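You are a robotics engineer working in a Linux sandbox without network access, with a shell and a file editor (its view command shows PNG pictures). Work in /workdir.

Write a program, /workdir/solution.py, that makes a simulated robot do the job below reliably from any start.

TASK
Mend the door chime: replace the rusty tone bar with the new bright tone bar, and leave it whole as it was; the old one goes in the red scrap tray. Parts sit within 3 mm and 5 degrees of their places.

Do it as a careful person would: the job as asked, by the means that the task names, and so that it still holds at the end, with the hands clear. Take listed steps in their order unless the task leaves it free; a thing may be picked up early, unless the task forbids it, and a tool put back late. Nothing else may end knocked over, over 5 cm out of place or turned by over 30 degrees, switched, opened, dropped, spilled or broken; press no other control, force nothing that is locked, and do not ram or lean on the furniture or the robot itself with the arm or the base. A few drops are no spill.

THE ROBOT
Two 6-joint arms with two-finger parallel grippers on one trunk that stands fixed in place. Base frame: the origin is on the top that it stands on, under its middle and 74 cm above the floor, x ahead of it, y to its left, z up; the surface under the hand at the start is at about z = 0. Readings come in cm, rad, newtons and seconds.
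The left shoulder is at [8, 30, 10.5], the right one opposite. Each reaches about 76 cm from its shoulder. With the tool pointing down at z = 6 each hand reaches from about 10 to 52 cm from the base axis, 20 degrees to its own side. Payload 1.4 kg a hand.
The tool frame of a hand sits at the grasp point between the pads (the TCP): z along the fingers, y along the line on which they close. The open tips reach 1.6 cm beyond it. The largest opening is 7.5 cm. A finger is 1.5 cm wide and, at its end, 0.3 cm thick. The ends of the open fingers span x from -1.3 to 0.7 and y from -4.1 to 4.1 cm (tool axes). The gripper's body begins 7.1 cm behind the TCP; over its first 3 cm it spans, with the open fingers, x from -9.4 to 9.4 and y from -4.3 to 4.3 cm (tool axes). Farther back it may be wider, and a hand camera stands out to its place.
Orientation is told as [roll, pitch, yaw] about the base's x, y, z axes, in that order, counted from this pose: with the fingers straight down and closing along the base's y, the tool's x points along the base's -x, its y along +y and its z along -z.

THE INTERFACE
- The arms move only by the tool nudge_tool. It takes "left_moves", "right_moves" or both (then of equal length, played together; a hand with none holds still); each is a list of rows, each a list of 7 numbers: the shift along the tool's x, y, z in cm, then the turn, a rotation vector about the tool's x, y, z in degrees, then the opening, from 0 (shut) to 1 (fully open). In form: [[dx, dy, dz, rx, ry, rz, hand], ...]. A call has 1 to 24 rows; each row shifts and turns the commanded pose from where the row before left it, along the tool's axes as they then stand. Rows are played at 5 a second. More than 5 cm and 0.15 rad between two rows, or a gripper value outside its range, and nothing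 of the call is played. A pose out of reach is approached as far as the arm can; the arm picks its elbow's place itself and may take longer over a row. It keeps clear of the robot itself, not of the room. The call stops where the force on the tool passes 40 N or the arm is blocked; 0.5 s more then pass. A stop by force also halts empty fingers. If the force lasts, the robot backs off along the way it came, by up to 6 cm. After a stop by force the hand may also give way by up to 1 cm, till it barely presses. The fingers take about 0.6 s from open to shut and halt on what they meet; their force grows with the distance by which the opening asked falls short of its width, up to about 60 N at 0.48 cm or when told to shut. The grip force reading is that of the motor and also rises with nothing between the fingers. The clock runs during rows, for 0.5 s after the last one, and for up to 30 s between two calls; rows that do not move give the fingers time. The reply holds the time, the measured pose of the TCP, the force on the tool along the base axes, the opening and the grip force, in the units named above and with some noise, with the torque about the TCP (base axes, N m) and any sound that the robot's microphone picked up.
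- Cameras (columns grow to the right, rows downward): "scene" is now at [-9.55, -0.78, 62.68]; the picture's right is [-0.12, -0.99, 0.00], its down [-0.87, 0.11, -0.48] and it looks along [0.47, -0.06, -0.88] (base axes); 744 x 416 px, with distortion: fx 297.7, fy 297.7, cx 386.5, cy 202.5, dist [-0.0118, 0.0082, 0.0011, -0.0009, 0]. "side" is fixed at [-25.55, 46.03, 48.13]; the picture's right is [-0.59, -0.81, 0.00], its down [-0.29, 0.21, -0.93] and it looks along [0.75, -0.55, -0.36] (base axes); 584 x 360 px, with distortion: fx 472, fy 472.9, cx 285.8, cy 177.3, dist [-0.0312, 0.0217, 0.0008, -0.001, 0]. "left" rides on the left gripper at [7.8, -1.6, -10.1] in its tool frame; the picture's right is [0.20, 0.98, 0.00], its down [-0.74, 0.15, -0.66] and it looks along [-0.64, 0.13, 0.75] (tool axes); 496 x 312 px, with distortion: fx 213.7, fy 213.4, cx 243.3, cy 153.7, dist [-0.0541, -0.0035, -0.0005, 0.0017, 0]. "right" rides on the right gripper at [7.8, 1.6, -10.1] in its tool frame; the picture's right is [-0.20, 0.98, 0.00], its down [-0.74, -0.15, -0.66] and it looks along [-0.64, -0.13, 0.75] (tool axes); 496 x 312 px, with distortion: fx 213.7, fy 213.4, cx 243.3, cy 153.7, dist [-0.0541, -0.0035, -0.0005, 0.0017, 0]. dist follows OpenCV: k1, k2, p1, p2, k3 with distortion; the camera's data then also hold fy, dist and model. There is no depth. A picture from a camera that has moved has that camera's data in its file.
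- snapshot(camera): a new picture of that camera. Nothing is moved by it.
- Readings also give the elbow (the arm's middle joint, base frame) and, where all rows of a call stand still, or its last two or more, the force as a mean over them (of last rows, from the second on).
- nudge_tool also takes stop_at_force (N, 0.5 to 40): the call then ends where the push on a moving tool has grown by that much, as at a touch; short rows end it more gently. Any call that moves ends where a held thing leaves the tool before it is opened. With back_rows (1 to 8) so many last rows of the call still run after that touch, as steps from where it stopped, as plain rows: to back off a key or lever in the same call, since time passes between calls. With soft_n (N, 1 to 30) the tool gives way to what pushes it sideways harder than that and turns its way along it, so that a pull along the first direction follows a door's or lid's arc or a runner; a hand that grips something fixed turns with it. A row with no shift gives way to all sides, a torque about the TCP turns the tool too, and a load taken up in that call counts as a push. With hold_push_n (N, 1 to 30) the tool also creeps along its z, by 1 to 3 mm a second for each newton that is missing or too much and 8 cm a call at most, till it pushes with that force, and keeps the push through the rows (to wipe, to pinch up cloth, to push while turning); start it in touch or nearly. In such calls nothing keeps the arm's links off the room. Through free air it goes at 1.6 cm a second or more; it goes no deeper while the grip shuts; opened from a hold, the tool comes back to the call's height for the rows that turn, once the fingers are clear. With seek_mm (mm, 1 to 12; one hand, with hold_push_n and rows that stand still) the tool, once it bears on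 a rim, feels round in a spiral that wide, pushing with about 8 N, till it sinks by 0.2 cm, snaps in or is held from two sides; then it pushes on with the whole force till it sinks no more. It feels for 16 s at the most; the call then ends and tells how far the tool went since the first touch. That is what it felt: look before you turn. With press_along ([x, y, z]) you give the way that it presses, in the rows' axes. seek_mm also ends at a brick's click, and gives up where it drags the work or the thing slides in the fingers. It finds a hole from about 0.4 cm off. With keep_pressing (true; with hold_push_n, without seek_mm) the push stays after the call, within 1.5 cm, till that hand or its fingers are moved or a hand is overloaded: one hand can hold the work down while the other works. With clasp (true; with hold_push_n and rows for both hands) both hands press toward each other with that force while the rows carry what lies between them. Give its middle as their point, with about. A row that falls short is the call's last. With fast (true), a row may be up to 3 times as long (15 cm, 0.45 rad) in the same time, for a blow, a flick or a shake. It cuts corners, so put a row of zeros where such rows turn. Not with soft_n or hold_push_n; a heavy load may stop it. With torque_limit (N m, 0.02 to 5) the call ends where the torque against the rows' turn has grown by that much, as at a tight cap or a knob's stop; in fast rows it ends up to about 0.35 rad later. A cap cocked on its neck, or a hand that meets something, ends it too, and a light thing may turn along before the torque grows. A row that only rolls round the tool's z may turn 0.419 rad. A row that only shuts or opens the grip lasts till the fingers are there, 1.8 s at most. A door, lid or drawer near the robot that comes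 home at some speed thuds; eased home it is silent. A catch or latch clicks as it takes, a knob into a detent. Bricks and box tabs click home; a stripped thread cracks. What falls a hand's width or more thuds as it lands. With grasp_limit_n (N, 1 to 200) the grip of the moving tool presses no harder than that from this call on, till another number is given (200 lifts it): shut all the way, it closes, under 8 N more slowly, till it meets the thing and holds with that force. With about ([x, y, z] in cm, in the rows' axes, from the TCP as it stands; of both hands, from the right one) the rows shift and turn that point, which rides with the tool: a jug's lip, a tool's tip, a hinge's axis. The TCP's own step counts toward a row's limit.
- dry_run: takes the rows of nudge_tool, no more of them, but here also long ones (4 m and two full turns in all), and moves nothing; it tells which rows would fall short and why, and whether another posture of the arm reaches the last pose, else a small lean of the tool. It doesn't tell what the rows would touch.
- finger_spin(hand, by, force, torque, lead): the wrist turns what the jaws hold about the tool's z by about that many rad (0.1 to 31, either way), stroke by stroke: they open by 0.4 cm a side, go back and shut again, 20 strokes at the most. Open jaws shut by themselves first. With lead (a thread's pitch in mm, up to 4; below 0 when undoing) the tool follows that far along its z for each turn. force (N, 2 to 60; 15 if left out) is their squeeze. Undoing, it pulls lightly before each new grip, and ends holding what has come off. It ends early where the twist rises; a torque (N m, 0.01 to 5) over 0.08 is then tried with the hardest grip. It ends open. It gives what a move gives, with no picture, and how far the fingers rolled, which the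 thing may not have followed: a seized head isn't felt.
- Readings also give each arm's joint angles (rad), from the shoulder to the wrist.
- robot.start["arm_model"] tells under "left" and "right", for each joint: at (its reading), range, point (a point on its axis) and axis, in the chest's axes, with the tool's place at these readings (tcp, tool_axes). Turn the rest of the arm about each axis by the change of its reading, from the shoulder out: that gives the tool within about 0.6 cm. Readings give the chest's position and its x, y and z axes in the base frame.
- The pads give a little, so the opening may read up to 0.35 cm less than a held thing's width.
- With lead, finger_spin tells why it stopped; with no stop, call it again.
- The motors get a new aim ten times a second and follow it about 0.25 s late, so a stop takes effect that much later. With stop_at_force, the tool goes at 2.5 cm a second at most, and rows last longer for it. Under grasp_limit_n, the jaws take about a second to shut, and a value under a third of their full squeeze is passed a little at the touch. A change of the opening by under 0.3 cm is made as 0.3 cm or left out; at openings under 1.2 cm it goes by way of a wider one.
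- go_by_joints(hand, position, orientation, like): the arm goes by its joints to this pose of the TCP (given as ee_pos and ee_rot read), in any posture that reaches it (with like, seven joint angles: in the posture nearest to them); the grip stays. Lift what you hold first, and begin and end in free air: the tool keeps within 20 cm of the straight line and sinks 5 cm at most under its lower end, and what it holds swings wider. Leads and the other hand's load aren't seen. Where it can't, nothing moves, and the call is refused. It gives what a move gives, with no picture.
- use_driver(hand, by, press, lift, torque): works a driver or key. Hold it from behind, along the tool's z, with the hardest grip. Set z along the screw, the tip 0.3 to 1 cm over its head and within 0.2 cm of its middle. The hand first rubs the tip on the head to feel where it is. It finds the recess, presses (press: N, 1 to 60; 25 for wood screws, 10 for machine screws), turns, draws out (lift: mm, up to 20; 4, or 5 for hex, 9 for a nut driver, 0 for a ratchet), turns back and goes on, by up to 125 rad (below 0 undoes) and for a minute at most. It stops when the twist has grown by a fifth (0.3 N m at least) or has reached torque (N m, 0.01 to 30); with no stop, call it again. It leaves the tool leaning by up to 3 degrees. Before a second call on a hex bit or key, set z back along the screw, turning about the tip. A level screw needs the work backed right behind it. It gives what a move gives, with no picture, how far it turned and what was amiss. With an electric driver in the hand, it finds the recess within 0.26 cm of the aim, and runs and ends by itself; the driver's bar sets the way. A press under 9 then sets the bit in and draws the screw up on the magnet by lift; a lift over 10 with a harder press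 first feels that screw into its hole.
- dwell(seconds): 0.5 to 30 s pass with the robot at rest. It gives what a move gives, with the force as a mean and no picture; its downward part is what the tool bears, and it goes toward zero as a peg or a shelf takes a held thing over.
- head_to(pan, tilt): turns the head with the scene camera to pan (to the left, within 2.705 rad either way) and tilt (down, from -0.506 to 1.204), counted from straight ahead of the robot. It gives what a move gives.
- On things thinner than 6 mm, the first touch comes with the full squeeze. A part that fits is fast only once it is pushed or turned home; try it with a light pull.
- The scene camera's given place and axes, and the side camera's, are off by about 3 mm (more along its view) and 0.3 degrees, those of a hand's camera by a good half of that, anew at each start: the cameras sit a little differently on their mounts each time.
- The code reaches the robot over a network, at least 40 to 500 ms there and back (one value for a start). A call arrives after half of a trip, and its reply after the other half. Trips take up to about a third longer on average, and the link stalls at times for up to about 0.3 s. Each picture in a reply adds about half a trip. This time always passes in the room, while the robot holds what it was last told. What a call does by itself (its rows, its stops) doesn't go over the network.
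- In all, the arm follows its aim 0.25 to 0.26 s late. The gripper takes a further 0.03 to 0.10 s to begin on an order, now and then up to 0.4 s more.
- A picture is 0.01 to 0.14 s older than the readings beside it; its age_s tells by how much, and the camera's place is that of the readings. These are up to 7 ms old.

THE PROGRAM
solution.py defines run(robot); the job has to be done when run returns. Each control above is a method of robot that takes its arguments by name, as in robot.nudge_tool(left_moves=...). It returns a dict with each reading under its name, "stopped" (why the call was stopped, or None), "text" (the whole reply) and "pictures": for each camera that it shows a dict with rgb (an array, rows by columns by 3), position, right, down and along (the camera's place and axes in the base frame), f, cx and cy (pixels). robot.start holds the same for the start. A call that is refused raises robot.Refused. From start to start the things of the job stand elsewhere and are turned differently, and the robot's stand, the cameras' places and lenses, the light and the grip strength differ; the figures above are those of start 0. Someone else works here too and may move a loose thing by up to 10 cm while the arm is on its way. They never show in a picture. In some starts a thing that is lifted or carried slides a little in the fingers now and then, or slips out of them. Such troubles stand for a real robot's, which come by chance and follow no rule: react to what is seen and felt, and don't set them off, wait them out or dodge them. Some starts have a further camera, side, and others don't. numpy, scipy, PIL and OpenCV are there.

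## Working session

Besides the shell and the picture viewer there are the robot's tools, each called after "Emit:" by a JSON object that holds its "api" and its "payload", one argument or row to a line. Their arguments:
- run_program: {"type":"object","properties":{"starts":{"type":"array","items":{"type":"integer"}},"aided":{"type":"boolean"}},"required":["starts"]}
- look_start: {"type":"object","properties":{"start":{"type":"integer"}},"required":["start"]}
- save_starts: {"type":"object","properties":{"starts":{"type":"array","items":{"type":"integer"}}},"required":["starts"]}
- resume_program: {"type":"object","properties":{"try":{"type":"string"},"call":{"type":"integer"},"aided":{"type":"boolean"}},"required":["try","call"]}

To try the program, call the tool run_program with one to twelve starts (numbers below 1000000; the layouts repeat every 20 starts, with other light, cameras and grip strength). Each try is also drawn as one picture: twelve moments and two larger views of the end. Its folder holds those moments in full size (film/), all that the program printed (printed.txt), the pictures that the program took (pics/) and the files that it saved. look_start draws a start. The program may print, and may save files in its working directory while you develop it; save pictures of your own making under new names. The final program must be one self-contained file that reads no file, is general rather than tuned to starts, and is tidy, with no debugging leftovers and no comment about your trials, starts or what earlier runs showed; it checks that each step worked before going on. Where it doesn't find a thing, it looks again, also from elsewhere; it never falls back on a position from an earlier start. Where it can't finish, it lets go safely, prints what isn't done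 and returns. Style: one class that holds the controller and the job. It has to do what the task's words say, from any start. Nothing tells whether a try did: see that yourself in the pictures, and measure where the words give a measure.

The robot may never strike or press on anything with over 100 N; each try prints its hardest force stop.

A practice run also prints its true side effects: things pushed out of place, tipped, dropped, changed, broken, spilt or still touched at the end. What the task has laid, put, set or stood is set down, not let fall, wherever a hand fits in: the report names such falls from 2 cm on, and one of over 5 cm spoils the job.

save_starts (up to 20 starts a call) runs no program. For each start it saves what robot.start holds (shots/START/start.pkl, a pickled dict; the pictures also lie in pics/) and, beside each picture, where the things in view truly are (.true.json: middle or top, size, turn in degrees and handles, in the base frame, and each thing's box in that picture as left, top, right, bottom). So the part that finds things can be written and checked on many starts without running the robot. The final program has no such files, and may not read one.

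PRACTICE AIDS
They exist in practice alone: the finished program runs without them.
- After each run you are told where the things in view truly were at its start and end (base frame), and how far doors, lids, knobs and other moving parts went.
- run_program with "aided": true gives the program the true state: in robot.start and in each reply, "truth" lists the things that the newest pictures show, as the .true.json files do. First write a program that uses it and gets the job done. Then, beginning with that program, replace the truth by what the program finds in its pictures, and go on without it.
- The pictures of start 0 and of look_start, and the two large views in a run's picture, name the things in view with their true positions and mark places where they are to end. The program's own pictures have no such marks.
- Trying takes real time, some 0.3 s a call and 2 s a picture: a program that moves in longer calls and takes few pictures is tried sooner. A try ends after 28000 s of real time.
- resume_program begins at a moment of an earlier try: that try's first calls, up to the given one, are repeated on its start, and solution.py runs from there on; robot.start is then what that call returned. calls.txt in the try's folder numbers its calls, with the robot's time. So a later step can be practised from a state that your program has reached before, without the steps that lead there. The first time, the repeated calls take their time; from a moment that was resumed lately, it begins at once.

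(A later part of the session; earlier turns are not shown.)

```bash
cd /workdir && cat src/a_geom.py src/b_model.py
```

```text
"""Mend the door chime: cover off, keepers off, rusty bar to the scrap tray, then all back with the bright bar.

Lengths are in cm, poses are 4 x 4 matrices in the base frame. Things are found by fitting the edges of simple
solid models to the pictures; the same fits keep correcting the arms' readings.
"""
from types import SimpleNamespace as Record

import cv2
import numpy as np
from numpy.linalg import inv, norm
from scipy.spatial.transform import Rotation

# ------------------------------------------------------------------------------------------------ geometry

FINGERS_DOWN = np.diag([-1.0, 1.0, -1.0])


def pose(position=(0, 0, 0), axes=None):
    T = np.eye(4)
    T[:3, 3] = position
    if axes is not None:
        T[:3, :3] = axes
    return T


def flat_pose(position, yaw):
    return pose(position, Rotation.from_euler("z", yaw).as_matrix())


def yaw_of(T):
    """Heading of a thing, told by its long (y) axis."""
    return np.arctan2(-T[0, 1], T[1, 1])


def lean_of(T):
    """Angle in degrees between a thing's z axis and the vertical."""
    return np.degrees(np.arccos(np.clip(T[2, 2], -1, 1)))


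def raised(T, height):
    return pose((0, 0, height)) @ T


def apply(T, points):
    return np.asarray(points, float) @ T[:3, :3].T + T[:3, 3]


def twist(x):
    """The pose for a shift x[:3] and a rotation vector x[3:]."""
    return pose(x[:3], Rotation.from_rotvec(x[3:]).as_matrix())


def untwist(T):
    return np.r_[T[:3, 3], Rotation.from_matrix(T[:3, :3]).as_rotvec()]


def spread(shifts, degrees):
    """Covariance of a twist from its standard deviations."""
    return np.diag(np.r_[shifts, np.radians(degrees)] ** 2)


# -------------------------------------------------------------------------------------------------- models

TABLE, WOOD, SLATE, CREAM = (70, 100, 140), (165, 132, 82), (62, 74, 72), (175, 175, 163)
WHITE, RUBBER, BRASS, RUST = (195, 195, 200), (42, 42, 46), (125, 88, 18), (105, 55, 28)
STEEL, ZINC, RED = (190, 190, 200), (125, 125, 130), (160, 28, 38)


def block(half_x, half_y, z, colour, at=(0, 0), top=1.0, foot=0.0):
    """A box; top and foot weigh its upper edges and, where a side is in view, its lower ones."""
    return Record(low=np.array([at[0] - half_x, at[1] - half_y, z[0]], float), radius=0.0, top=top, foot=foot,
                  high=np.array([at[0] + half_x, at[1] + half_y, z[1]], float), colour=np.array(colour, float))


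def post(radius, z, colour, at=(0, 0), top=1.0, foot=0.0):
    """An upright cylinder."""
    solid = block(radius, radius, z, colour, at, top, foot)
    solid.radius = radius
    return solid


BOARD_TOP, PLATE_TOP, BASE_TOP, BAR_SEAT, PIN_TOP = 1.2, 1.9, 2.5, 3.6, 5.0
BAR_THICKNESS, BAR_X, PIN_Y, COVER_ROOF = 0.3, -4.0, 4.0, 4.2

# What never moves, in the chime's frame: origin on the table under its middle, y along the bars.
BENCH = [
    block(60, 90, (-1, 0), TABLE, top=0),
    block(13.2, 34.9, (0, BOARD_TOP), WOOD, (4, 0), top=0.5),
    block(8.5, 14.5, (BOARD_TOP, PLATE_TOP), SLATE),
    block(2.5, 0.9, (PLATE_TOP, 2.8), BRASS, (0, -12.6), top=0.2),
    block(6.0, 9.47, (PLATE_TOP, BASE_TOP), CREAM),
    block(1.3, 2.8, (BASE_TOP, 5.0), ZINC, top=0),
    block(1.1, 8.0, (BAR_SEAT, 3.9), BRASS, (-BAR_X, 0)),
    *(post(0.78, (3.9, 5.3), RUBBER, (-BAR_X, y), top=0.3) for y in (-PIN_Y, PIN_Y)),
    *(post(0.25, (BAR_SEAT, PIN_TOP), ZINC, (BAR_X, y), top=0) for y in (-PIN_Y, PIN_Y)),
]

# The loose things, each with its origin in the middle of its underside.
COVER = [
    block(6.43, 9.92, (0, COVER_ROOF), WHITE, top=0.4),
    block(1.8, 6.9, (COVER_ROOF, 5.6), WHITE, top=0),
    block(0.3, 6.0, (5.6, 5.62), BRASS),
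    *(block(0.12, 8.5, (COVER_ROOF, COVER_ROOF + 0.01), RUBBER, (side * (2.8 + 0.8 * i), 0))
      for side in (-1, 1) for i in range(4)),
]
KEEPER = [post(0.78, (0, 1.4), RUBBER, foot=0.7)]
RUSTY_BAR = [block(1.1, 6.75, (0, BAR_THICKNESS), RUST, foot=0.6)]
BRIGHT_BAR = [
    block(1.1, 6.75, (0, BAR_THICKNESS), STEEL, foot=0.2),
    *(post(0.38, (BAR_THICKNESS, BAR_THICKNESS + 0.01), (70, 60, 45), (0, y), top=0.2) for y in (-PIN_Y, PIN_Y)),
]
TRAY = [block(5.5, 8.5, (0, 3.0), RED, foot=0.3)]

# The hand, in the tool frame. The finger is the one at +y, measured from its gripping face.
FINGERTIP = np.array([0.2, 0.0, 1.6])
FINGER_EDGES = np.array([[(0.70, 0.31, 1.06), (0.69, 0.64, -0.75)], [(0.69, 0.88, -1.56), (0.67, 2.11, -4.47)],
                         [(-3.90, 0.12, -2.28), (-1.60, -0.02, 0.20)]])
FINGER_HULL = np.array([(0.7, 0, 1.6), (-0.3, 0, 1.6), (0.7, 0.3, 1.55), (0.7, 0.8, -1), (0.7, 2.5, -5.3),
                        (0.7, 2.5, -7), (0.7, 0, -7), (-5.0, 0.1, -3.6), (-4.4, 2.5, -6.3), (-4.4, 0, -7)])
PALM_HULL = np.array([(x, y, z) for x in (-3, 0.8) for y in (-4.8, 4.8) for z in (-6.4, -9)])
```

```bash
cd /workdir && cat src/c_vision.py
```

```text
# -------------------------------------------------------------------------------------------------- vision

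def make_view(picture):
    """A picture with its lens data; `camera` is the camera's pose, `free` masks out the robot's own hand."""
    axes = np.array([picture["right"], picture["down"], picture["along"]], float).T
    return Record(rgb=np.asarray(picture["rgb"], np.float32), free=np.ones(picture["rgb"].shape[:2], bool),
                  camera=pose(picture["position"], Rotation.from_matrix(axes).as_matrix()), gain=np.ones(3),
                  focal=np.array([picture["f"], picture.get("fy", picture["f"])]),
                  centre=np.array([picture["cx"], picture["cy"]]),
                  dist=np.array(picture.get("dist", np.zeros(5)), float))


def project(view, points):
    """Pixels of points given in the camera's frame."""
    z = np.maximum(points[..., 2], 0.5)
    x, y = np.clip(points[..., 0] / z, -1.7, 1.7), np.clip(points[..., 1] / z, -1.2, 1.2)
    k1, k2, p1, p2, k3 = view.dist
    r = x * x + y * y
    radial = 1 + r * (k1 + r * (k2 + r * k3))
    bent = [x * radial + 2 * p1 * x * y + p2 * (r + 2 * x * x), y * radial + p1 * (r + 2 * y * y) + 2 * p2 * x * y]
    return np.stack(bent, -1) * view.focal + view.centre


def rays(view, pixels):
    """Lines of sight, in the camera's frame and scaled to depth 1."""
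    K = np.array([[view.focal[0], 0, view.centre[0]], [0, view.focal[1], view.centre[1]], [0, 0, 1]])
    flat = cv2.undistortPoints(np.asarray(pixels, float).reshape(-1, 1, 2), K, view.dist)[:, 0]
    return np.c_[flat, np.ones(len(flat))]


def sample(image, pixels):
    """Values of an image at a two-dimensional array of pixels."""
    pixels = pixels.astype(np.float32)
    return cv2.remap(image, pixels[..., 0], pixels[..., 1], cv2.INTER_LINEAR, borderMode=cv2.BORDER_REPLICATE)


def in_sight(view, pixels, border=3):
    height, width = view.free.shape
    u, v = np.rint(pixels[..., 0]).astype(int), np.rint(pixels[..., 1]).astype(int)
    inside = (u >= border) & (u < width - border) & (v >= border) & (v < height - border)
    return inside & view.free[np.clip(v, 0, height - 1), np.clip(u, 0, width - 1)]


def mask_hand(view, mount, width):
    """Marks the pixels that the camera's own gripper covers."""
    covered = np.zeros(view.free.shape, np.uint8)
    for hull in [PALM_HULL] + [(FINGER_HULL + [0, width / 2, 0]) * [1, side, 1] for side in (-1, 1)]:
        corners = np.rint(project(view, apply(inv(mount), hull))).astype(np.int32)
        cv2.fillConvexPoly(covered, cv2.convexHull(corners), 1)
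    view.free = cv2.dilate(covered, np.ones((5, 5), np.uint8)) == 0


def cast(scene, sights):
    """Depth and colour of what each line of sight meets; scene holds (body, pose in the camera's frame)."""
    depth, colour = np.full(len(sights), np.inf), np.full((len(sights), 3), np.nan)
    for body, T in scene:
        eye, ray = inv(T)[:3, 3], sights @ T[:3, :3] + 1e-12
        for solid in body:
            a, b = (solid.low - eye) / ray, (solid.high - eye) / ray
            enter, leave = np.minimum(a, b), np.maximum(a, b)
            if solid.radius:
                off = (eye - (solid.low + solid.high) / 2)[:2]
                square, half = (ray[:, :2] ** 2).sum(1), ray[:, :2] @ off
                gap = half ** 2 - square * (off @ off - solid.radius ** 2)
                root = np.sqrt(np.maximum(gap, 0))
                enter[:, :2] = np.where(gap > 0, (-half - root) / square, np.inf)[:, None]
                leave[:, :2] = ((root - half) / square)[:, None]
            t = enter.max(1)
            hit = (t > 0) & (t < leave.min(1)) & (t < depth)
            depth[hit] = t[hit]
            colour[hit] = solid.colour * np.where(enter[hit, 2] < t[hit], 0.8, 1.0)[:, None]
    return depth, colour


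def segment(a, b, gap, weight):
    """Rows of (point, direction, weight) along a straight edge."""
    a, b = np.array(a, float), np.array(b, float)
    length = norm(b - a)
    count = int(np.clip(round(length / gap), 3, 40))
    share = (np.arange(count)[:, None] + 0.5) / count
    return np.c_[a + share * (b - a), np.tile(np.r_[(b - a) / length, weight], (count, 1))]


def outline(solid, eye, gap):
    """Rows of (point, direction, weight) along a solid's outline as seen from eye."""
    (x0, y0, z0), (x1, y1, z1) = solid.low, solid.high
    painted = z1 - z0 < 0.05
    rows = []
    if solid.radius:
        middle = (solid.low + solid.high)[:2] / 2
        to_eye = eye[:2] - middle
        for angle in np.linspace(0, 2 * np.pi, 28, endpoint=False):
            out = np.array([np.cos(angle), np.sin(angle)])
            near = to_eye @ out > solid.radius
            upper = painted or near == (eye[2] < z0)
            rows.append([[*(middle + solid.radius * out), z1 if upper else z0, -out[1], out[0], 0,
                          solid.top if upper else solid.foot]])
        if not painted and norm(to_eye) > 1.2 * solid.radius:
            for side in (-1, 1):
                angle = np.arctan2(to_eye[1], to_eye[0]) + side * np.arccos(solid.radius / norm(to_eye))
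                x, y = middle + solid.radius * np.array([np.cos(angle), np.sin(angle)])
                rows.append(segment((x, y, z0), (x, y, z1), gap / 3, solid.top))
    else:
        corners = [(x0, y0), (x1, y0), (x1, y1), (x0, y1), (x0, y0)]
        for i, near in enumerate([eye[1] < y0, eye[0] > x1, eye[1] > y1, eye[0] < x0]):
            z, weight = (z0, solid.foot) if near and not painted else (z1, solid.top)
            rows.append(segment((*corners[i], z), (*corners[i + 1], z), gap, weight))
    return np.vstack(rows)


def edge_pixels(view, T, points, directions):
    """Pixels of edge points, and the unit vectors along and across the edge there."""
    pixels = project(view, apply(T, points))
    along = project(view, apply(T, points + 0.01 * directions)) - pixels
    along /= norm(along, axis=1)[:, None] + 1e-12
    return pixels, along, along[:, ::-1] * [1, -1]


def visible_edges(view, body, T, others, gap_px=7):
    """The edge points of a body that should show, each with the way the colour should change across it."""
    gap = gap_px * max(norm(T[:3, 3]), 12) / view.focal[0]
    rows = np.vstack([outline(solid, inv(T)[:3, 3], gap) for solid in body if solid.top])
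    pixels, _, across = edge_pixels(view, T, rows[:, :3], rows[:, 3:6])
    depth = apply(T, rows[:, :3])[:, 2]
    keep = in_sight(view, pixels) & (depth > 2) & (rows[:, 6] > 0)
    rows, pixels, across, depth = rows[keep], pixels[keep], across[keep], depth[keep]
    change = np.zeros((len(rows), 3))
    if len(rows):
        sights = rays(view, np.vstack([pixels, pixels + 0.6 * across, pixels - 0.6 * across]))
        met, colour = cast([(body, T), *others], sights)
        _, one_side, other_side = np.split(colour, 3)
        change = (one_side - other_side) * (met[:len(rows)] > depth - 0.15)[:, None]
    keep = norm(change, axis=1) > 30
    return Record(points=rows[keep, :3], directions=rows[keep, 3:6], weights=rows[keep, 6],
                  change=change[keep] / norm(change[keep], axis=1)[:, None])


def edge_offsets(view, edges, T, reach):
    """For each edge point: how many pixels across it the picture's edge lies, and how clear that is (0 to 1)."""
    pixels, along, across = edge_pixels(view, T, edges.points, edges.directions)
    steps = np.arange(-reach - 2.5, reach + 2.6, 0.5)
    lines = pixels[:, None] + steps[None, :, None] * across[:, None]
    colours = sum(sample(view.rgb, lines + shift * along[:, None]) for shift in (-1.2, 0, 1.2)) / 3
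    profile = np.einsum("nsc,nc->ns", colours, edges.change).astype(np.float32)
    taps = np.arange(-4, 5) * 0.5
    kernel = taps * np.exp(-taps ** 2)
    slope = cv2.filter2D(profile, -1, (kernel / (kernel @ taps))[None].astype(np.float32))[:, 4:-4]
    steps, middle = steps[5:-5], slope[:, 1:-1]
    peak = (middle > slope[:, :-2]) & (middle >= slope[:, 2:])
    merit = peak * np.sqrt(np.maximum(middle, 0)) * np.exp(-0.5 * (steps / (1.2 * reach)) ** 2)
    best, row = merit.argmax(1), np.arange(len(merit))
    a, b, c = slope[row, best], slope[row, best + 1], slope[row, best + 2]
    found = (merit.max(1) > 0) & (b > 3.5)
    offsets = found * (steps[best] + 0.25 * (a - c) / np.minimum(a - 2 * b + c, -1e-6))
    found &= in_sight(view, pixels + offsets[:, None] * across)
    return pixels, across, offsets, found * np.clip(b / 15, 0, 1)


def refine(view, edges_at, T0, pivot, cov, x=None, reaches=(6, 4, 2.5, 1.5, 1.5)):
    """Fits the pose T0 (camera's frame) to the picture's edges by a twist x about pivot, with prior covariance cov."""
    x = np.zeros(6) if x is None else x.copy()
    rest, prior = inv(pivot) @ T0, inv(cov)
    for turn, reach in enumerate(reaches):
        T = pivot @ twist(x) @ rest
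        if turn in (0, 2):
            edges = edges_at(T)
        if len(edges.points) < 6:
            return Record(T=T0, x=np.zeros(6), cov=cov, score=0.0, support=0.0)
        pixels, across, offsets, clear = edge_offsets(view, edges, T, reach)
        moved = [project(view, apply(pivot @ twist(x + 1e-4 * unit) @ rest, edges.points)) for unit in np.eye(6)]
        J = ((np.array(moved) - pixels) * across).sum(2).T / 1e-4
        step = np.zeros(6)
        for scale in np.array([0.7, 0.45, 0.3, 0.3]) * reach:
            weights = clear * edges.weights / (1 + ((offsets - J @ step) / scale) ** 2) ** 2 / 0.6 ** 2
            information = J.T @ (J * weights[:, None]) + prior
            step = np.linalg.solve(information, J.T @ (weights * offsets) - prior @ x)
        x += step
    matched = (clear > 0) & (abs(offsets - J @ step) < 1)
    support = edges.weights @ matched
    return Record(T=pivot @ twist(x) @ rest, x=x, cov=inv(information), score=support / edges.weights.sum(),
                  support=support, edges=edges, matched=matched)


def fit(view, body, T0, pivot, cov, others=(), count=1200):
    """Like refine, for a body that may lie well off T0: a random search within cov gives the starting points."""
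    def edges_at(T, gap_px=7):
        return visible_edges(view, body, T, others, gap_px)

    starts = [np.zeros(6)]
    edges = edges_at(T0, 12)
    if len(edges.points) >= 6:
        root, random = np.linalg.cholesky(cov), np.random.default_rng(0)
        points = apply(inv(pivot) @ T0, edges.points)
        across = edge_pixels(view, T0, edges.points, edges.directions)[2]
        draws = random.normal(size=(count, 6))
        for blur, scatter, survivors in ((4, 0.3, 60), (2.5, 0.12, 30), (1.5, 0, 0)):
            image, x = cv2.GaussianBlur(view.rgb, (0, 0), 0.8 * blur), draws @ root.T
            turns = Rotation.from_rotvec(x[:, 3:]).as_matrix()
            pixels = project(view, apply(pivot, points @ turns.transpose(0, 2, 1) + x[:, None, :3]))
            change = sample(image, pixels + blur * across) - sample(image, pixels - blur * across)
            contrast = np.tanh(np.einsum("knc,nc->kn", change, edges.change) / 40) * in_sight(view, pixels)
            draws = draws[np.argsort(0.004 * (draws ** 2).sum(1) - contrast @ edges.weights / edges.weights.sum())]
            if survivors:
                draws = np.repeat(draws[:survivors], count // survivors, 0) + scatter * random.normal(size=(count, 6))
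        starts += list(draws[:30:10] @ root.T)
    fits = [refine(view, edges_at, T0, pivot, cov, x) for x in starts]
    return max(fits, key=lambda one: one.score * min(1, one.support / 15) - 0.004 * one.x @ inv(cov) @ one.x)


def finger_edges(width):
    """The outline of both fingers, for finding how a hand camera sits on its mount."""
    rows = np.vstack([segment(*((ends + [0, width / 2, 0]) * [1, side, 1])[::side], 0.25, 1.0)
                      for side in (-1, 1) for ends in FINGER_EDGES])
    return Record(points=rows[:, :3], directions=rows[:, 3:6], weights=4 * rows[:, 6],
                  change=np.full((len(rows), 3), 3 ** -0.5))


def colour_gain(view, scene):
    """How much brighter each colour channel is than in the models."""
    height, width = view.free.shape
    pixels = np.stack(np.meshgrid(np.arange(6, width, 12), np.arange(6, height, 12)), -1)[view.free[6::12, 6::12]]
    depth, expected = cast(scene, rays(view, pixels))
    known = np.isfinite(depth) & (expected[:, 0] >= expected[:, 2] - 10)
    if known.sum() < 20:
        return np.ones(3)
    return np.median((view.rgb[pixels[known, 1], pixels[known, 0]] + 5) / (expected[known] + 5), axis=0)


def likeness(view, colour):
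    """For each pixel, from 0 to 1, how well it fits a colour."""
    off = np.log(cv2.GaussianBlur(view.rgb, (0, 0), 0.7) / view.gain + 12) - np.log(np.array(colour) + 12.0)
    shade = off.mean(2)
    tint = ((off - shade[..., None]) ** 2).sum(2)
    return np.exp(-tint / (2 * 0.2 ** 2) - shade ** 2 / (2 * 0.4 ** 2)).astype(np.float32)


def sweep(view, solid, level, middle, radius, yaws, count=6):
    """Likely poses of a thing of that solid's colour and plan standing at that level near middle, best first."""
    half = (solid.high - solid.low)[:2] / 2
    cell = np.clip(half[0] / 6, 0.15, 0.5)
    rim = max(0.7, 0.25 * half[0])
    reach = int((norm(half) + rim) / cell) + 1
    axis = np.arange(-int(radius / cell) - reach, int(radius / cell) + reach + 1) * cell
    x, y = np.meshgrid(middle[0] + axis, middle[1] + axis, indexing="ij")
    z = level + (0.7 * solid.high[2] if solid.radius else solid.high[2])
    pixels = project(view, apply(inv(view.camera), np.stack([x, y, np.full_like(x, z)], -1)))
    alike = np.where(in_sight(view, pixels), sample(likeness(view, solid.colour), pixels), 0.3).astype(np.float32)
    u, v = np.meshgrid(*[np.arange(-reach, reach + 1) * cell] * 2, indexing="ij")
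    scores = []
    for yaw in yaws:
        a, b = abs(u * np.cos(yaw) + v * np.sin(yaw)), abs(v * np.cos(yaw) - u * np.sin(yaw))
        beyond = np.hypot(a, b) - solid.radius if solid.radius else np.maximum(a - half[0], b - half[1])
        inner, ring = beyond < 0, (beyond > 0.4 * rim) & (beyond < 1.4 * rim)
        scores.append(cv2.filter2D(alike, -1, (inner / inner.sum() - ring / ring.sum()).astype(np.float32)))
    score, best_yaw = np.max(scores, 0), np.argmax(scores, 0)
    score[np.hypot(x - middle[0], y - middle[1]) > radius] = -1
    found = []
    while len(found) < count and score.max() > 0.15:
        at = np.unravel_index(score.argmax(), score.shape)
        found.append((score[at], flat_pose((x[at], y[at], level), yaws[best_yaw[at]])))
        score[np.hypot(x - x[at], y - y[at]) < 1.5 * half[0]] = -1
    return found


# ---------------------------------------------------------------------------------------------- arm model

def forward(model, chest, joints):
    """The tool's pose at these joint readings, its Jacobian in the tool's axes, and each joint's share of sag."""
    T, points, axes = chest, [], []
    for at, point, axis, angle in zip(model["at"], model["point"], model["axis"], joints):
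        points.append(apply(T, point))
        axes.append(T[:3, :3] @ axis)
        turn = Rotation.from_rotvec(np.array(axis) * (angle - at)).as_matrix()
        T = T @ pose(point - turn @ point, turn)
    T = T @ pose(model["tcp"], Rotation.from_matrix(np.array(model["tool_axes"]).T).as_matrix())
    swing = np.cross(axes, T[:3, 3] - np.array(points))
    return T, np.c_[swing @ T[:3, :3], axes @ T[:3, :3]].T, -swing[:, 2] / 30


def inverse(model, chest, goal, joints):
    """Joint readings that bring the tool to goal, and by how far (cm, with turns counted in) they miss it."""
    joints, limits = np.array(joints, float), np.array(model["range"], float)
    weights = np.array([1, 1, 1, 20, 20, 20.0])
    for _ in range(40):
        T, J, _ = forward(model, chest, joints)
        miss, J = untwist(inv(T) @ goal) * weights, J * weights[:, None]
        if norm(miss) < 0.01:
            break
        step = np.linalg.solve(J.T @ J + np.eye(len(joints)), J.T @ miss)
        joints = np.clip(joints + step / max(1, abs(step).max() / 0.4), limits[:, 0], limits[:, 1])
    return joints, norm(miss)


def error_map(model, chest, joints):
    """How joint offsets, sag, a shift of the base, one of the tool and loose play move the tool off its reading."""
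    T, J, sag = forward(model, chest, joints)
    return np.c_[J, J * sag, np.r_[T[:3, :3].T, np.zeros((3, 3))], np.eye(6), np.eye(6)]


PLAY = spread((0.06, 0.06, 0.05), (0.12, 0.12, 0.12))
ERROR_PRIOR = np.diag(np.r_[[0.03] * 7, [0.015] * 7, [0.7] * 3, [0.25] * 3, [0.004] * 3, np.sqrt(np.diag(PLAY))] ** 2)
```

```bash
cd /workdir && cat src/d_job.py; cat dev/hook.py dev/build.sh dev/replay.py
```

```text
# ------------------------------------------------------------------------------------------------- the job

def shifted(body, by):
    return [Record(**{**vars(solid), "low": solid.low + by, "high": solid.high + by}) for solid in body]


def hand_pose(tip, yaw, tilt):
    """The tool's pose with its fingertips at tip, leaning by tilt degrees away from the camera's side."""
    axes = Rotation.from_euler("ZY", [yaw, -np.radians(tilt)]).as_matrix() @ FINGERS_DOWN
    return pose(tip - axes @ FINGERTIP, axes)


class ChimeRepair:
    FULL_OPENING = 7.5
    HEADING = {"right": np.pi / 2, "left": -np.pi / 2}

    def __init__(self, robot):
        self.robot, self.state = robot, robot.start
        self.chest = pose(self.state["chest position"], np.array(self.state["chest axes"]).T)
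        self.arms = {hand: self.new_arm(hand) for hand in self.HEADING}
        self.chime, self.head_error = None, np.eye(4)
        self.cover = self.new_thing("cover", COVER, 3.6, 4.45, (0, 0, 2.0))
        self.keepers = [self.new_thing("keeper", KEEPER, 1.6, 0.3, (BAR_X, y, 3.9)) for y in (-PIN_Y, PIN_Y)]
        self.rusty = self.new_thing("rusty bar", RUSTY_BAR, 2.2, -0.35, (BAR_X, 0, BAR_SEAT))
        self.bright = self.new_thing("bright bar", BRIGHT_BAR, 2.2, -0.35, (BAR_X, 0, BAR_SEAT))
        self.tray = self.new_thing("tray", TRAY, 0, 0, (0, 0, 0))
        self.things = [self.cover, *self.keepers, self.rusty, self.bright, self.tray]

    @staticmethod
    def new_thing(name, body, width, grip_level, seat):
        return Record(name=name, body=body, width=width, grip_level=grip_level, seat=np.array(seat, float),
                      T=None, fixed=False, in_hand=None, height=max(solid.high[2] for solid in body))

    def new_arm(self, hand):
        view = make_view(self.state["pictures"][hand])
        told_mount = inv(self.reading(hand)) @ view.camera
        return Record(model=self.state["arm_model"][hand], aim=self.reading(hand), lag=np.zeros(3), held=None,
                      opening=self.state[hand + "_width"], told_mount=told_mount, mount=told_mount,
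                      mount_cov=spread((0.1, 0.1, 0.25), (0.15, 0.15, 0.15)),
                      error=np.zeros(len(ERROR_PRIOR)), error_cov=ERROR_PRIOR.copy())

    def note(self, *words):
        pass

    # ---- where the hands are

    def reading(self, hand):
        axes = Rotation.from_euler("xyz", self.state[hand + "_ee_rot"]).as_matrix() @ FINGERS_DOWN
        return pose(self.state[hand + "_ee_pos"], axes)

    def error_map(self, hand, joints=None):
        joints = self.state[hand + "_joint angles"] if joints is None else joints
        return error_map(self.arms[hand].model, self.chest, joints)

    def tool(self, hand):
        """The tool's true pose, as far as it is known."""
        return self.reading(hand) @ twist(self.error_map(hand) @ self.arms[hand].error)

    def solve(self, hand, goal):
        """The reading at which the tool truly stands at goal, and how far the arm falls short of that."""
        arm = self.arms[hand]
        joints = self.state[hand + "_joint angles"]
        for _ in range(2):
            reading = goal @ inv(twist(self.error_map(hand, joints) @ arm.error))
            joints, miss = inverse(arm.model, self.chest, reading, joints)
        return goal @ inv(twist(self.error_map(hand, joints) @ arm.error)), miss

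    # ---- moving

    def play(self, hand, aims, step, rest=0, **options):
        """Leads the commanded pose through aims in straight lines; returns why it stopped, if it did."""
        arm = self.arms[hand]
        opening = float(np.clip(arm.opening / self.FULL_OPENING, 0, 1))
        path, at = [], arm.aim
        for aim in aims:
            x = untwist(inv(at) @ aim)
            count = int(max(1, np.ceil(norm(x[:3]) / step), np.ceil(norm(x[3:]) / 0.12)))
            path += [at @ twist(x * (i + 1) / count) for i in range(count)]
            at = aim
        path += [at] * rest
        for first in range(0, len(path), 24):
            rows, before = [], self.reading(hand)
            for aim in path[first:first + 24]:
                x = untwist(inv(arm.aim) @ aim)
                rows.append([*x[:3].tolist(), *np.degrees(x[3:]).tolist(), opening])
                arm.aim = aim
            self.state = self.robot.nudge_tool(**{hand + "_moves": rows}, **options)
            self.loosen(arm, norm(self.reading(hand)[:3, 3] - before[:3, 3]))
            if self.state["stopped"]:
                arm.aim = self.reading(hand)
            if arm.held:
                self.check_hold(hand)
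            if self.state["stopped"]:
                break
        return self.state["stopped"]

    @staticmethod
    def loosen(arm, distance):
        """The play in the joints is known only until the arm moves on."""
        keep = np.r_[np.ones(len(arm.error) - 6), np.full(6, np.exp(-0.1 - distance))]
        arm.error *= keep
        arm.error_cov *= np.outer(keep, keep)
        arm.error_cov[-6:, -6:] += (1 - keep[-1] ** 2) * PLAY

    def check_hold(self, hand):
        arm = self.arms[hand]
        thing = arm.held
        thing.T = self.tool(hand) @ thing.in_hand
        if self.state[hand + "_width"] < 0.5 * thing.width or "left the tool" in (self.state["stopped"] or ""):
            arm.held = None
            raise RuntimeError(f"the {thing.name} slipped out of the fingers")

    def move(self, hand, *goals, step=2.5, **options):
        """Takes the tool through true poses."""
        arm = self.arms[hand]
        aims = [pose(arm.lag) @ self.solve(hand, goal)[0] for goal in goals]
        stopped = self.play(hand, aims, step, **options)
        self.note("move", hand, goals[-1][:3, 3])
        return stopped

    def shift(self, hand, by, step=0.5, **options):
        """Shifts the commanded pose, in the base's axes."""
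        return self.play(hand, [pose(by) @ self.arms[hand].aim], step, **options)

    def settle(self, hand, goal, within=0.07, tries=6):
        """Creeps against the joints' friction until the tool is at goal."""
        arm = self.arms[hand]
        for _ in range(tries):
            now = self.tool(hand)
            off = goal[:3, 3] - now[:3, 3]
            turn = Rotation.from_matrix(goal[:3, :3] @ now[:3, :3].T)
            if norm(off * [1, 1, 0.6]) < within and turn.magnitude() < 0.007:
                break
            self.play(hand, [pose(arm.aim[:3, 3] + 0.9 * off, (turn ** 0.7).as_matrix() @ arm.aim[:3, :3])], 0.5)
        self.note("settled", hand, goal[:3, 3])
        return norm(goal[:3, 3] - self.tool(hand)[:3, 3])

    def travel(self, hand, goal, floor, step=2.5):
        """Goes to goal with the tool at least at the height floor on the way."""
        now = self.tool(hand)
        height = max(floor, min(now[2, 3], goal[2, 3]))
        way = [raised(T, height - T[2, 3]) for T in (now, goal) if T[2, 3] < height - 0.1]
        if norm((goal - now)[:2, 3]) < 1.0:
            way = []
        if self.move(hand, *way, goal, step=step):
            raise RuntimeError(f"the {hand} hand met something on its way")

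    def set_jaws(self, hand, opening, **options):
        arm = self.arms[hand]
        arm.opening = opening
        self.play(hand, [arm.aim], 1.0, **options)

    # ---- looking

    def surroundings(self, view, *but):
        """The bench and all things of known place, in the camera's frame."""
        known = [(thing.body, thing.T) for thing in self.things
                 if thing.T is not None and not any(thing is other for other in but)]
        return [(body, inv(view.camera) @ T) for body, T in [(BENCH, self.chime), *known]]

    def fit_bench(self, view, pivot, cov):
        """Fits the bench, with the parts that are still fast on it."""
        fixed = [thing for thing in self.things if thing.fixed]
        body = BENCH + [solid for thing in fixed for solid in shifted(thing.body, thing.seat)]
        return fit(view, body, inv(view.camera) @ self.chime, pivot, cov, self.surroundings(view, *fixed)[1:])

    def calibrate(self, hand, view):
        """Finds how the camera sits on the hand from where the fingers show."""
        arm = self.arms[hand]
        edges = finger_edges(self.state[hand + "_width"])
        found = refine(view, lambda T: edges, inv(arm.mount), np.eye(4), arm.mount_cov, reaches=(6, 4, 3, 2, 1.5, 1.5))
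        if found.score > 0.7:
            arm.mount, arm.mount_cov = inv(found.T), found.cov

    def look(self, hand):
        """A picture from the hand, whose true pose is told from the bench in it."""
        arm = self.arms[hand]
        view = make_view(self.robot.snapshot(camera=hand)["pictures"][hand])
        mask_hand(view, arm.mount, self.state[hand + "_width"])
        reading, A = view.camera @ inv(arm.told_mount), self.error_map(hand)
        error, cov = A @ arm.error, A @ arm.error_cov @ A.T
        view.camera = reading @ twist(error) @ arm.mount
        if arm.held:
            arm.held.T = view.camera @ inv(arm.mount) @ arm.held.in_hand
        bench = self.fit_bench(view, inv(arm.mount), cov)
        view.sure = bench.score > 0.55 and bench.support > 15
        if view.sure:
            gain = arm.error_cov @ A.T @ inv(cov)
            arm.error += gain @ (untwist(twist(error) @ inv(twist(bench.x))) - error)
            arm.error_cov -= gain @ (cov - bench.cov) @ gain.T
            view.camera = reading @ twist(A @ arm.error) @ arm.mount
        view.gain = colour_gain(view, self.surroundings(view))
        self.note("look", hand, view, bench)
        if arm.held:
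            self.see_held(hand, view)
        return view

    def see_held(self, hand, view):
        """Finds how the held thing sits between the fingers."""
        arm = self.arms[hand]
        thing = arm.held
        pivot = inv(arm.mount) @ pose(FINGERTIP - [0, 0, 0.5])
        found = fit(view, thing.body, inv(arm.mount) @ thing.in_hand, pivot, spread((0.2, 0.1, 0.15), (1, 3, 1.5)),
                    self.surroundings(view, thing))
        self.note("held", thing, view, found)
        if found.score > 0.5:
            thing.in_hand = arm.mount @ found.T
        thing.T = view.camera @ inv(arm.mount) @ thing.in_hand

    def see(self, thing, view, guess=None, slack=0.4):
        """Looks for a resting thing close to its believed place; says whether it is there."""
        T0 = inv(view.camera) @ (thing.T if guess is None else guess)
        found = fit(view, thing.body, T0, T0, spread((slack, slack, 0.04), (0.3, 0.3, 8 * slack)),
                    self.surroundings(view, thing))
        self.note("see", thing, view, found)
        if found.score > 0.6 and found.support > 6:
            thing.T = view.camera @ found.T
            return True
        return False

    def find_chime(self):
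        view = make_view(self.state["pictures"]["scene"])
        view.gain = np.full(3, np.percentile(view.rgb.min(2), 97) / np.mean(WHITE))
        body = BENCH[:4] + shifted(COVER[:3], self.cover.seat)
        fits = []
        for _, T in sweep(view, COVER[0], self.cover.seat[2], (38, 0), 45, np.radians(np.arange(-90, 90, 6)), 4):
            T0 = inv(view.camera) @ raised(T, -self.cover.seat[2])
            fits.append(fit(view, body, T0, T0, spread((0.8, 0.8, 0.3), (0.3, 0.3, 3))))
        best = max(fits, key=lambda one: one.score)
        seen = view.camera @ best.T
        self.chime = flat_pose((*seen[:2, 3], 0), yaw_of(seen))
        for thing in (self.cover, self.rusty, *self.keepers):
            thing.T, thing.fixed = self.chime @ pose(thing.seat), True
        self.bright.T = self.chime @ pose((-2.5, -25.5, 2.0))
        self.tray.T = self.chime @ pose((-2, 26, 1.2))

    # ---- handling

    def grip_pose(self, hand, thing, T, tilt):
        yaw = self.HEADING[hand] + yaw_of(self.chime if thing.body is KEEPER else T)
        return hand_pose(apply(T, (0, 0, thing.grip_level + 0.5 * np.sin(np.radians(tilt)))), yaw, tilt)

    def choose_tilt(self, hand, thing, places, least):
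        for tilt in range(least, 40, 5):
            poses = [raised(self.grip_pose(hand, thing, T, tilt - 4), 4) for T in places]
            if all(self.solve(hand, T)[1] < 0.1 for T in poses):
                return tilt
        return 35

    def grasp(self, hand, thing, tilt):
        arm = self.arms[hand]
        above = thing.height - thing.grip_level
        arm.opening = thing.width + 1.6
        self.travel(hand, raised(self.grip_pose(hand, thing, thing.T, tilt), above + 2.5), 10.5)
        view = self.look(hand)
        if not thing.fixed:
            self.see(thing, view)
        self.move(hand, raised(self.grip_pose(hand, thing, thing.T, tilt), above + 0.4), step=1)
        view = self.look(hand)
        if not thing.fixed:
            self.see(thing, view)
        arm.opening = thing.width + 1.1
        goal = self.grip_pose(hand, thing, thing.T, tilt)
        self.settle(hand, raised(goal, above + 0.3), 0.15)
        self.shift(hand, (0, 0, -above - 0.2))
        self.settle(hand, goal)
        self.look(hand)
        self.set_jaws(hand, 0)
        self.note("gripped", hand)
        if abs(self.state[hand + "_width"] - thing.width) > 0.5:
            raise RuntimeError(f"the fingers missed the {thing.name}")
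        view = self.look(hand)
        if not thing.fixed:
            self.see(thing, view)
        thing.in_hand, thing.fixed, arm.held = inv(self.tool(hand)) @ thing.T, False, thing

    def lift(self, hand, height):
        start = self.tool(hand)
        for _ in range(12):
            self.shift(hand, (0, 0, 0.5), 0.25)
            self.note("pull", hand)
            if self.tool(hand)[2, 3] > start[2, 3] + 0.7:
                break
        self.move(hand, raised(start, height), step=0.5)
        self.look(hand)

    def carry(self, hand, T, floor):
        thing = self.arms[hand].held
        goal = T @ inv(thing.in_hand)
        self.travel(hand, goal, floor + goal[2, 3] - T[2, 3], 1.5)

    def let_go(self, hand, rise=3.0):
        arm = self.arms[hand]
        thing, arm.held = arm.held, None
        self.set_jaws(hand, thing.width + 1.1)
        self.move(hand, raised(self.tool(hand), rise), step=1)

    def lay(self, hand, T, floor):
        thing = self.arms[hand].held
        self.carry(hand, raised(T, 0.8), floor)
        self.look(hand)
        self.shift(hand, (0, 0, -1.2), 0.3, stop_at_force=5)
        self.note("laid", hand)
        self.let_go(hand)
        thing.T = T
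        self.see(thing, self.look(hand))

    def seat(self, hand, thing, entry, floor, push):
        home = self.chime @ pose(thing.seat)
        self.carry(hand, raised(home, entry + 1.0), floor)
        self.look(hand)
        self.move(hand, raised(home, entry + 0.25) @ inv(thing.in_hand), step=0.5)
        for _ in range(3):
            self.look(hand)
            goal = raised(home, entry + 0.25) @ inv(thing.in_hand)
            if norm((goal - self.tool(hand))[:2, 3]) < 0.05:
                break
            self.settle(hand, goal, 0.05)
        for _ in range(int((entry + 0.25 + push) / 0.3)):
            self.shift(hand, (0, 0, -0.3), 0.3)
            self.note("push", hand)
        self.look(hand)
        self.move(hand, self.tool(hand), step=0.5)
        self.let_go(hand)
        thing.T = home
        self.see(thing, self.look(hand))

    def run(self):
        for hand in self.arms:
            self.calibrate(hand, make_view(self.state["pictures"][hand]))
        self.find_chime()
        C = self.chime
        self.arms["right"].opening = 6
        self.travel("right", raised(self.grip_pose("right", self.cover, self.cover.T, 15), 6), 13)
        self.look("right")
        cover_tilt = self.choose_tilt("right", self.cover, [self.cover.T], 10)
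        self.grasp("right", self.cover, cover_tilt)
        self.lift("right", 4.2)
        self.lay("right", flat_pose((C[0, 3] - 17.8, -6, 0), 0), 6.2)
        tilt = self.choose_tilt("right", self.keepers[1], [self.keepers[1].T], 10)
        for keeper, x in zip(self.keepers, (3.0, 7.0)):
            self.grasp("right", keeper, tilt)
            self.lift("right", 2.0)
            self.lay("right", C @ pose((x, -18, BOARD_TOP)), 6.0)
        self.travel("right", raised(self.grip_pose("right", self.bright, self.bright.T, 0), 7), 10)
        self.see(self.bright, self.look("right"))
        self.travel("left", raised(self.grip_pose("left", self.rusty, self.rusty.T, 35), 5), 12)
        self.look("left")
        self.grasp("left", self.rusty, self.choose_tilt("left", self.rusty, [self.rusty.T], 10))
        self.lift("left", 2.5)
        self.lay("left", raised(self.tray.T, 0.7), 6.0)
        self.travel("left", raised(self.tool("left"), 6), 10)
        self.grasp("right", self.bright, 5)
        self.lift("right", 3.8)
        self.seat("right", self.bright, PIN_TOP - BAR_SEAT, 5.8, 0.3)
        for keeper in self.keepers:
            self.grasp("right", keeper, tilt)
            self.lift("right", 2.0)
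            self.seat("right", keeper, PIN_TOP - 3.9, 6.0, 1.5)
        self.grasp("right", self.cover, cover_tilt)
        self.lift("right", 6.2)
        self.seat("right", self.cover, 0.6, 6.2, 1.5)


def run(robot):
    ChimeRepair(robot).run()


# ---- development hook
import pickle as _pickle, time as _time, traceback as _tb
class Tap:
    def __init__(s,robot):
        s._r=robot; s.start=robot.start; s.Refused=robot.Refused; s.calls=[]; s.lines=[]; s.n=0
    def __getattr__(s,name):
        def call(**kw):
            s.n+=1
            try: r=getattr(s._r,name)(**kw)
            except s.Refused as e:
                s.calls.append((name,kw,str(e))); s.lines.append('%3d REFUSED %s'%(s.n,e)); raise
            s.calls.append((name,kw,r))
            if r.get('stopped'): s.lines.append('%3d   STOP %s'%(s.n,r['stopped'][:130]))
            if 'heard' in r['text']: s.lines.append('%3d   HEARD %s'%(s.n,r['text'].split('heard')[1][:60].strip()))
            return r
        return call
def _f(a,n=2): return '['+' '.join('%.*f'%(n,x) for x in a)+']'
class Dev(ChimeRepair):
    keep=None
    def rel(s,T):
        x=untwist(inv(s.chime)@T); return _f(x[:3])+_f(np.degrees(x[3:]),1)
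    def note(s,kind,*a):
        st=s.state
        if kind=='look':
            h,v,f=a; txt='%s sc %.2f sup %.0f x %s%s g %s'%(h,f.score,f.support,_f(f.x[:3]),_f(np.degrees(f.x[3:]),1),_f(v.gain,1))
            if s.keep is not None: s.keep[s.robot.n]=(v,[f])
        elif kind in('see','held'):
            t,v,f=a; txt='%s sc %.2f sup %.0f at %s x %s%s'%(t.name,f.score,f.support,s.rel(v.camera@f.T),_f(f.x[:3]),_f(np.degrees(f.x[3:]),1))
            if s.keep is not None: s.keep.setdefault(s.robot.n,(v,[]))[1].append(f)
        elif a and isinstance(a[0],str) and a[0] in s.arms:
            h=a[0]; arm=s.arms[h]; T=s.tool(h)
            txt='%s tip %s lead %s F %s w %.2f'%(h[0],_f(apply(inv(s.chime)@T,FINGERTIP)),_f(arm.aim[:3,3]-s.reading(h)[:3,3]),_f(st[h+'_contact_force'],1),st[h+'_width'])
            if arm.held: txt+=' thing '+s.rel(T@arm.held.in_hand)
            if len(a)>1 and isinstance(a[1],np.ndarray): txt+=' off '+_f(T[:3,3]-a[1])
            else: txt+=' '+' '.join(map(str,a[1:]))
        else: txt=' '.join(map(str,a))
        s.robot.lines.append('%3d %5.1f %s %s'%(s.robot.n,st['t'],kind,txt))
def run(robot):
    tap=Tap(robot)
    try: Dev(tap).run()
    except Exception: tap.lines.append(_tb.format_exc()); print('CRASH',_tb.format_exc()[-300:])
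    finally:
        open('log.txt','w').write('\n'.join(tap.lines)+'\n')
        def slim(r):
            if isinstance(r,dict) and r.get('pictures'):
                r=dict(r); r['pictures']={c:{**p,'rgb':cv2.imencode('.png',p['rgb'])[1]} for c,p in r['pictures'].items()}
            return r
        _pickle.dump((slim(robot.start),[(n,k,slim(r)) for n,k,r in tap.calls]),open('calls.pkl','wb'))
cd /workdir; cat src/a_geom.py src/b_model.py src/c_vision.py src/d_job.py dev/hook.py > solution.py; python3 -c "import ast;ast.parse(open('/workdir/solution.py').read())"
"""replay.py RUN call call ... : replays a run with its own solution.py (or CUR=1: the current one) and draws these looks"""
import sys,os,pickle,importlib.util,numpy as np,cv2
sys.path.insert(0,'/workdir/dev'); from draw import *
def load(run):
    start,calls=pickle.load(open(f'/workdir/runs/{run}/calls.pkl','rb'))
    def fat(r):
        if isinstance(r,dict) and r.get('pictures'):
            for p in r['pictures'].values(): p['rgb']=cv2.imdecode(p['rgb'],1)
        return r
    return fat(start),[(n,k,fat(r)) for n,k,r in calls]
def module(path):
    sp=importlib.util.spec_from_file_location('S',path); S=importlib.util.module_from_spec(sp); sp.loader.exec_module(S); return S
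class End(BaseException): pass
class Fake:
    class Refused(Exception): pass
    def __init__(s,run,last): s.start,s.calls=load(run); s.i=0; s.last=last
    def __getattr__(s,name):
        def call(**kw):
            if s.i>=min(len(s.calls),s.last) or s.calls[s.i][0]!=name: raise End()
            s.i+=1; r=s.calls[s.i-1][2]
            if isinstance(r,str): raise s.Refused(r)
            return r
        return call
def replay(run,last=10**6,cur=False):
    S=module('/workdir/solution.py' if cur else f'/workdir/runs/{run}/solution.py'); tap=S.Tap(Fake(run,last)); job=S.Dev(tap); job.keep={}
    try: job.run()
    except End: pass
    except Exception as e: print('ended',repr(e))
    return S,job
if __name__=='__main__':
    run=sys.argv[1]; want=list(map(int,sys.argv[2:])); S,job=replay(run,max(want),os.environ.get('CUR'))
    sc=float(os.environ.get('SC',1.5)); ims=[]
    for n in want:
        v,f=job.keep[n]; im=draw(S,v,[] if os.environ.get('RAW') else f,sc,str(n))
        if os.environ.get('CROP'):
            a=[int(int(x)*sc) for x in os.environ['CROP'].split(',')]; im=im[a[1]:a[3],a[0]:a[2]].copy(); cv2.putText(im,str(n),(3,14),0,.5,(0,255,255))
        ims.append(im)
    grid(ims,int(os.environ.get('NC',2)))
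```

```bash
cd /workdir && sed -n 176,192p runs/005_start0/log.txt; cat dev/draw.py; SC=2 RAW=1 CROP=100,60,400,260 NC=3 python3 dev/replay.py 005_start0 33 40 134 145 176 186 190 235 239
```

```text
180 191.4 push r tip [-4.01 -4.32 5.27] lead [-0.05 0.07 -0.85] F [0.1 0.4 4.0] w 1.48 thing [-3.94 -4.04 4.72][-0.1 -0.3 -0.1] 
181 192.3 push r tip [-4.00 -4.33 5.25] lead [-0.06 0.07 -1.13] F [-0.2 0.5 7.4] w 1.48 thing [-3.93 -4.04 4.69][-0.1 -0.3 -0.1] 
182 193.2 push r tip [-4.01 -4.26 5.23] lead [-0.04 0.01 -1.42] F [-0.6 -0.8 8.8] w 1.48 thing [-3.93 -3.98 4.68][0.1 -0.6 -0.1] 
183 194.2 push r tip [-4.01 -4.25 5.22] lead [-0.03 0.00 -1.71] F [0.1 0.0 10.6] w 1.48 thing [-3.93 -3.96 4.66][0.2 -0.8 -0.2] 
184 195.3 push r tip [-3.98 -4.28 5.20] lead [-0.05 0.04 -2.00] F [0.2 -0.1 12.1] w 1.48 thing [-3.90 -3.99 4.64][0.4 -1.2 -0.1] 
185 196.3 push r tip [-3.98 -4.29 5.17] lead [-0.05 0.04 -2.28] F [-1.4 -0.1 13.6] w 1.48 thing [-3.90 -4.00 4.62][0.4 -1.2 -0.1] 
186 196.3 look right sc 0.99 sup 114 x [0.05 0.01 0.16][-0.2 -0.0 0.1] g [0.7 0.8 0.8]
186 196.3 held keeper sc 1.00 sup 12 at [-3.88 -4.01 4.76][0.1 -1.5 -0.1] x [0.01 0.00 -0.01][-0.0 0.1 -0.0]
187 198.4 move r tip [-3.88 -4.28 5.55] lead [-0.08 0.00 -0.26] F [0.3 -0.1 -0.2] w 1.48 thing [-3.80 -4.00 5.01][0.3 -1.7 -0.0] off [0.08 -0.01 0.21]
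189 201.0 move r tip [-3.79 -4.29 8.46] lead [-0.09 -0.03 -0.01] F [-0.7 -0.6 -0.8] w 2.66 off [0.09 0.02 -0.08]
190 201.0 look right sc 1.00 sup 114 x [0.02 -0.05 0.03][-0.0 -0.0 0.0] g [0.8 0.9 1.0]
190 201.0 see keeper sc 0.46 sup 18 at [-3.27 -4.71 3.89][0.0 -0.0 0.0] x [0.73 -0.71 -0.01][0.0 -0.0 0.0]
191 204.2 move r tip [7.57 -17.87 5.88] lead [-0.23 -0.22 -0.74] F [1.0 -0.2 0.3] w 3.17 off [0.28 0.20 0.70]
192 204.2 look right sc 0.73 sup 53 x [0.02 -0.05 0.08][0.1 0.1 0.0] g [0.9 0.9 1.0]
192 204.2 see keeper sc 1.00 sup 38 at [7.26 -18.11 1.19][0.0 -0.0 -0.0] x [-0.01 -0.04 -0.00][0.0 -0.0 0.0]
193 205.8 move r tip [7.54 -18.00 3.70] lead [-0.23 -0.12 -0.69] F [1.5 0.4 -0.1] w 3.17 off [0.27 0.11 0.62]
194 205.8 look right sc 0.74 sup 41 x [0.01 -0.01 0.06][0.1 0.0 0.0] g [0.8 0.9 1.0]
import numpy as np,cv2
def draw(S,v,fits,sc=2,txt=''):
    im=cv2.resize(np.clip(v.rgb[...,::-1],0,255).astype('u1'),None,fx=sc,fy=sc,interpolation=cv2.INTER_CUBIC)
    for k,f in enumerate(fits):
        if not hasattr(f,'edges'): continue
        uv=S.project(v,S.apply(f.T,f.edges.points))
        for p,m in zip(uv,f.matched):
            cv2.circle(im,tuple(np.rint(((p+.5)*sc-.5)*16).astype(int)),14,((0,255,0) if k==0 else (255,255,0)) if m else (0,0,255),-1,cv2.LINE_AA,4)
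    cv2.putText(im,txt,(4,im.shape[0]-6),0,.5,(0,255,255),1)
    return im
def grid(ims,nc,out='/tmp/a.png'):
    H=max(i.shape[0] for i in ims);W=max(i.shape[1] for i in ims)
    ims=[cv2.copyMakeBorder(i,0,H-i.shape[0],0,W-i.shape[1],0) for i in ims]
    while len(ims)%nc: ims.append(np.zeros_like(ims[0]))
    cv2.imwrite(out,np.vstack([np.hstack(ims[j:j+nc]) for j in range(0,len(ims),nc)]))
```

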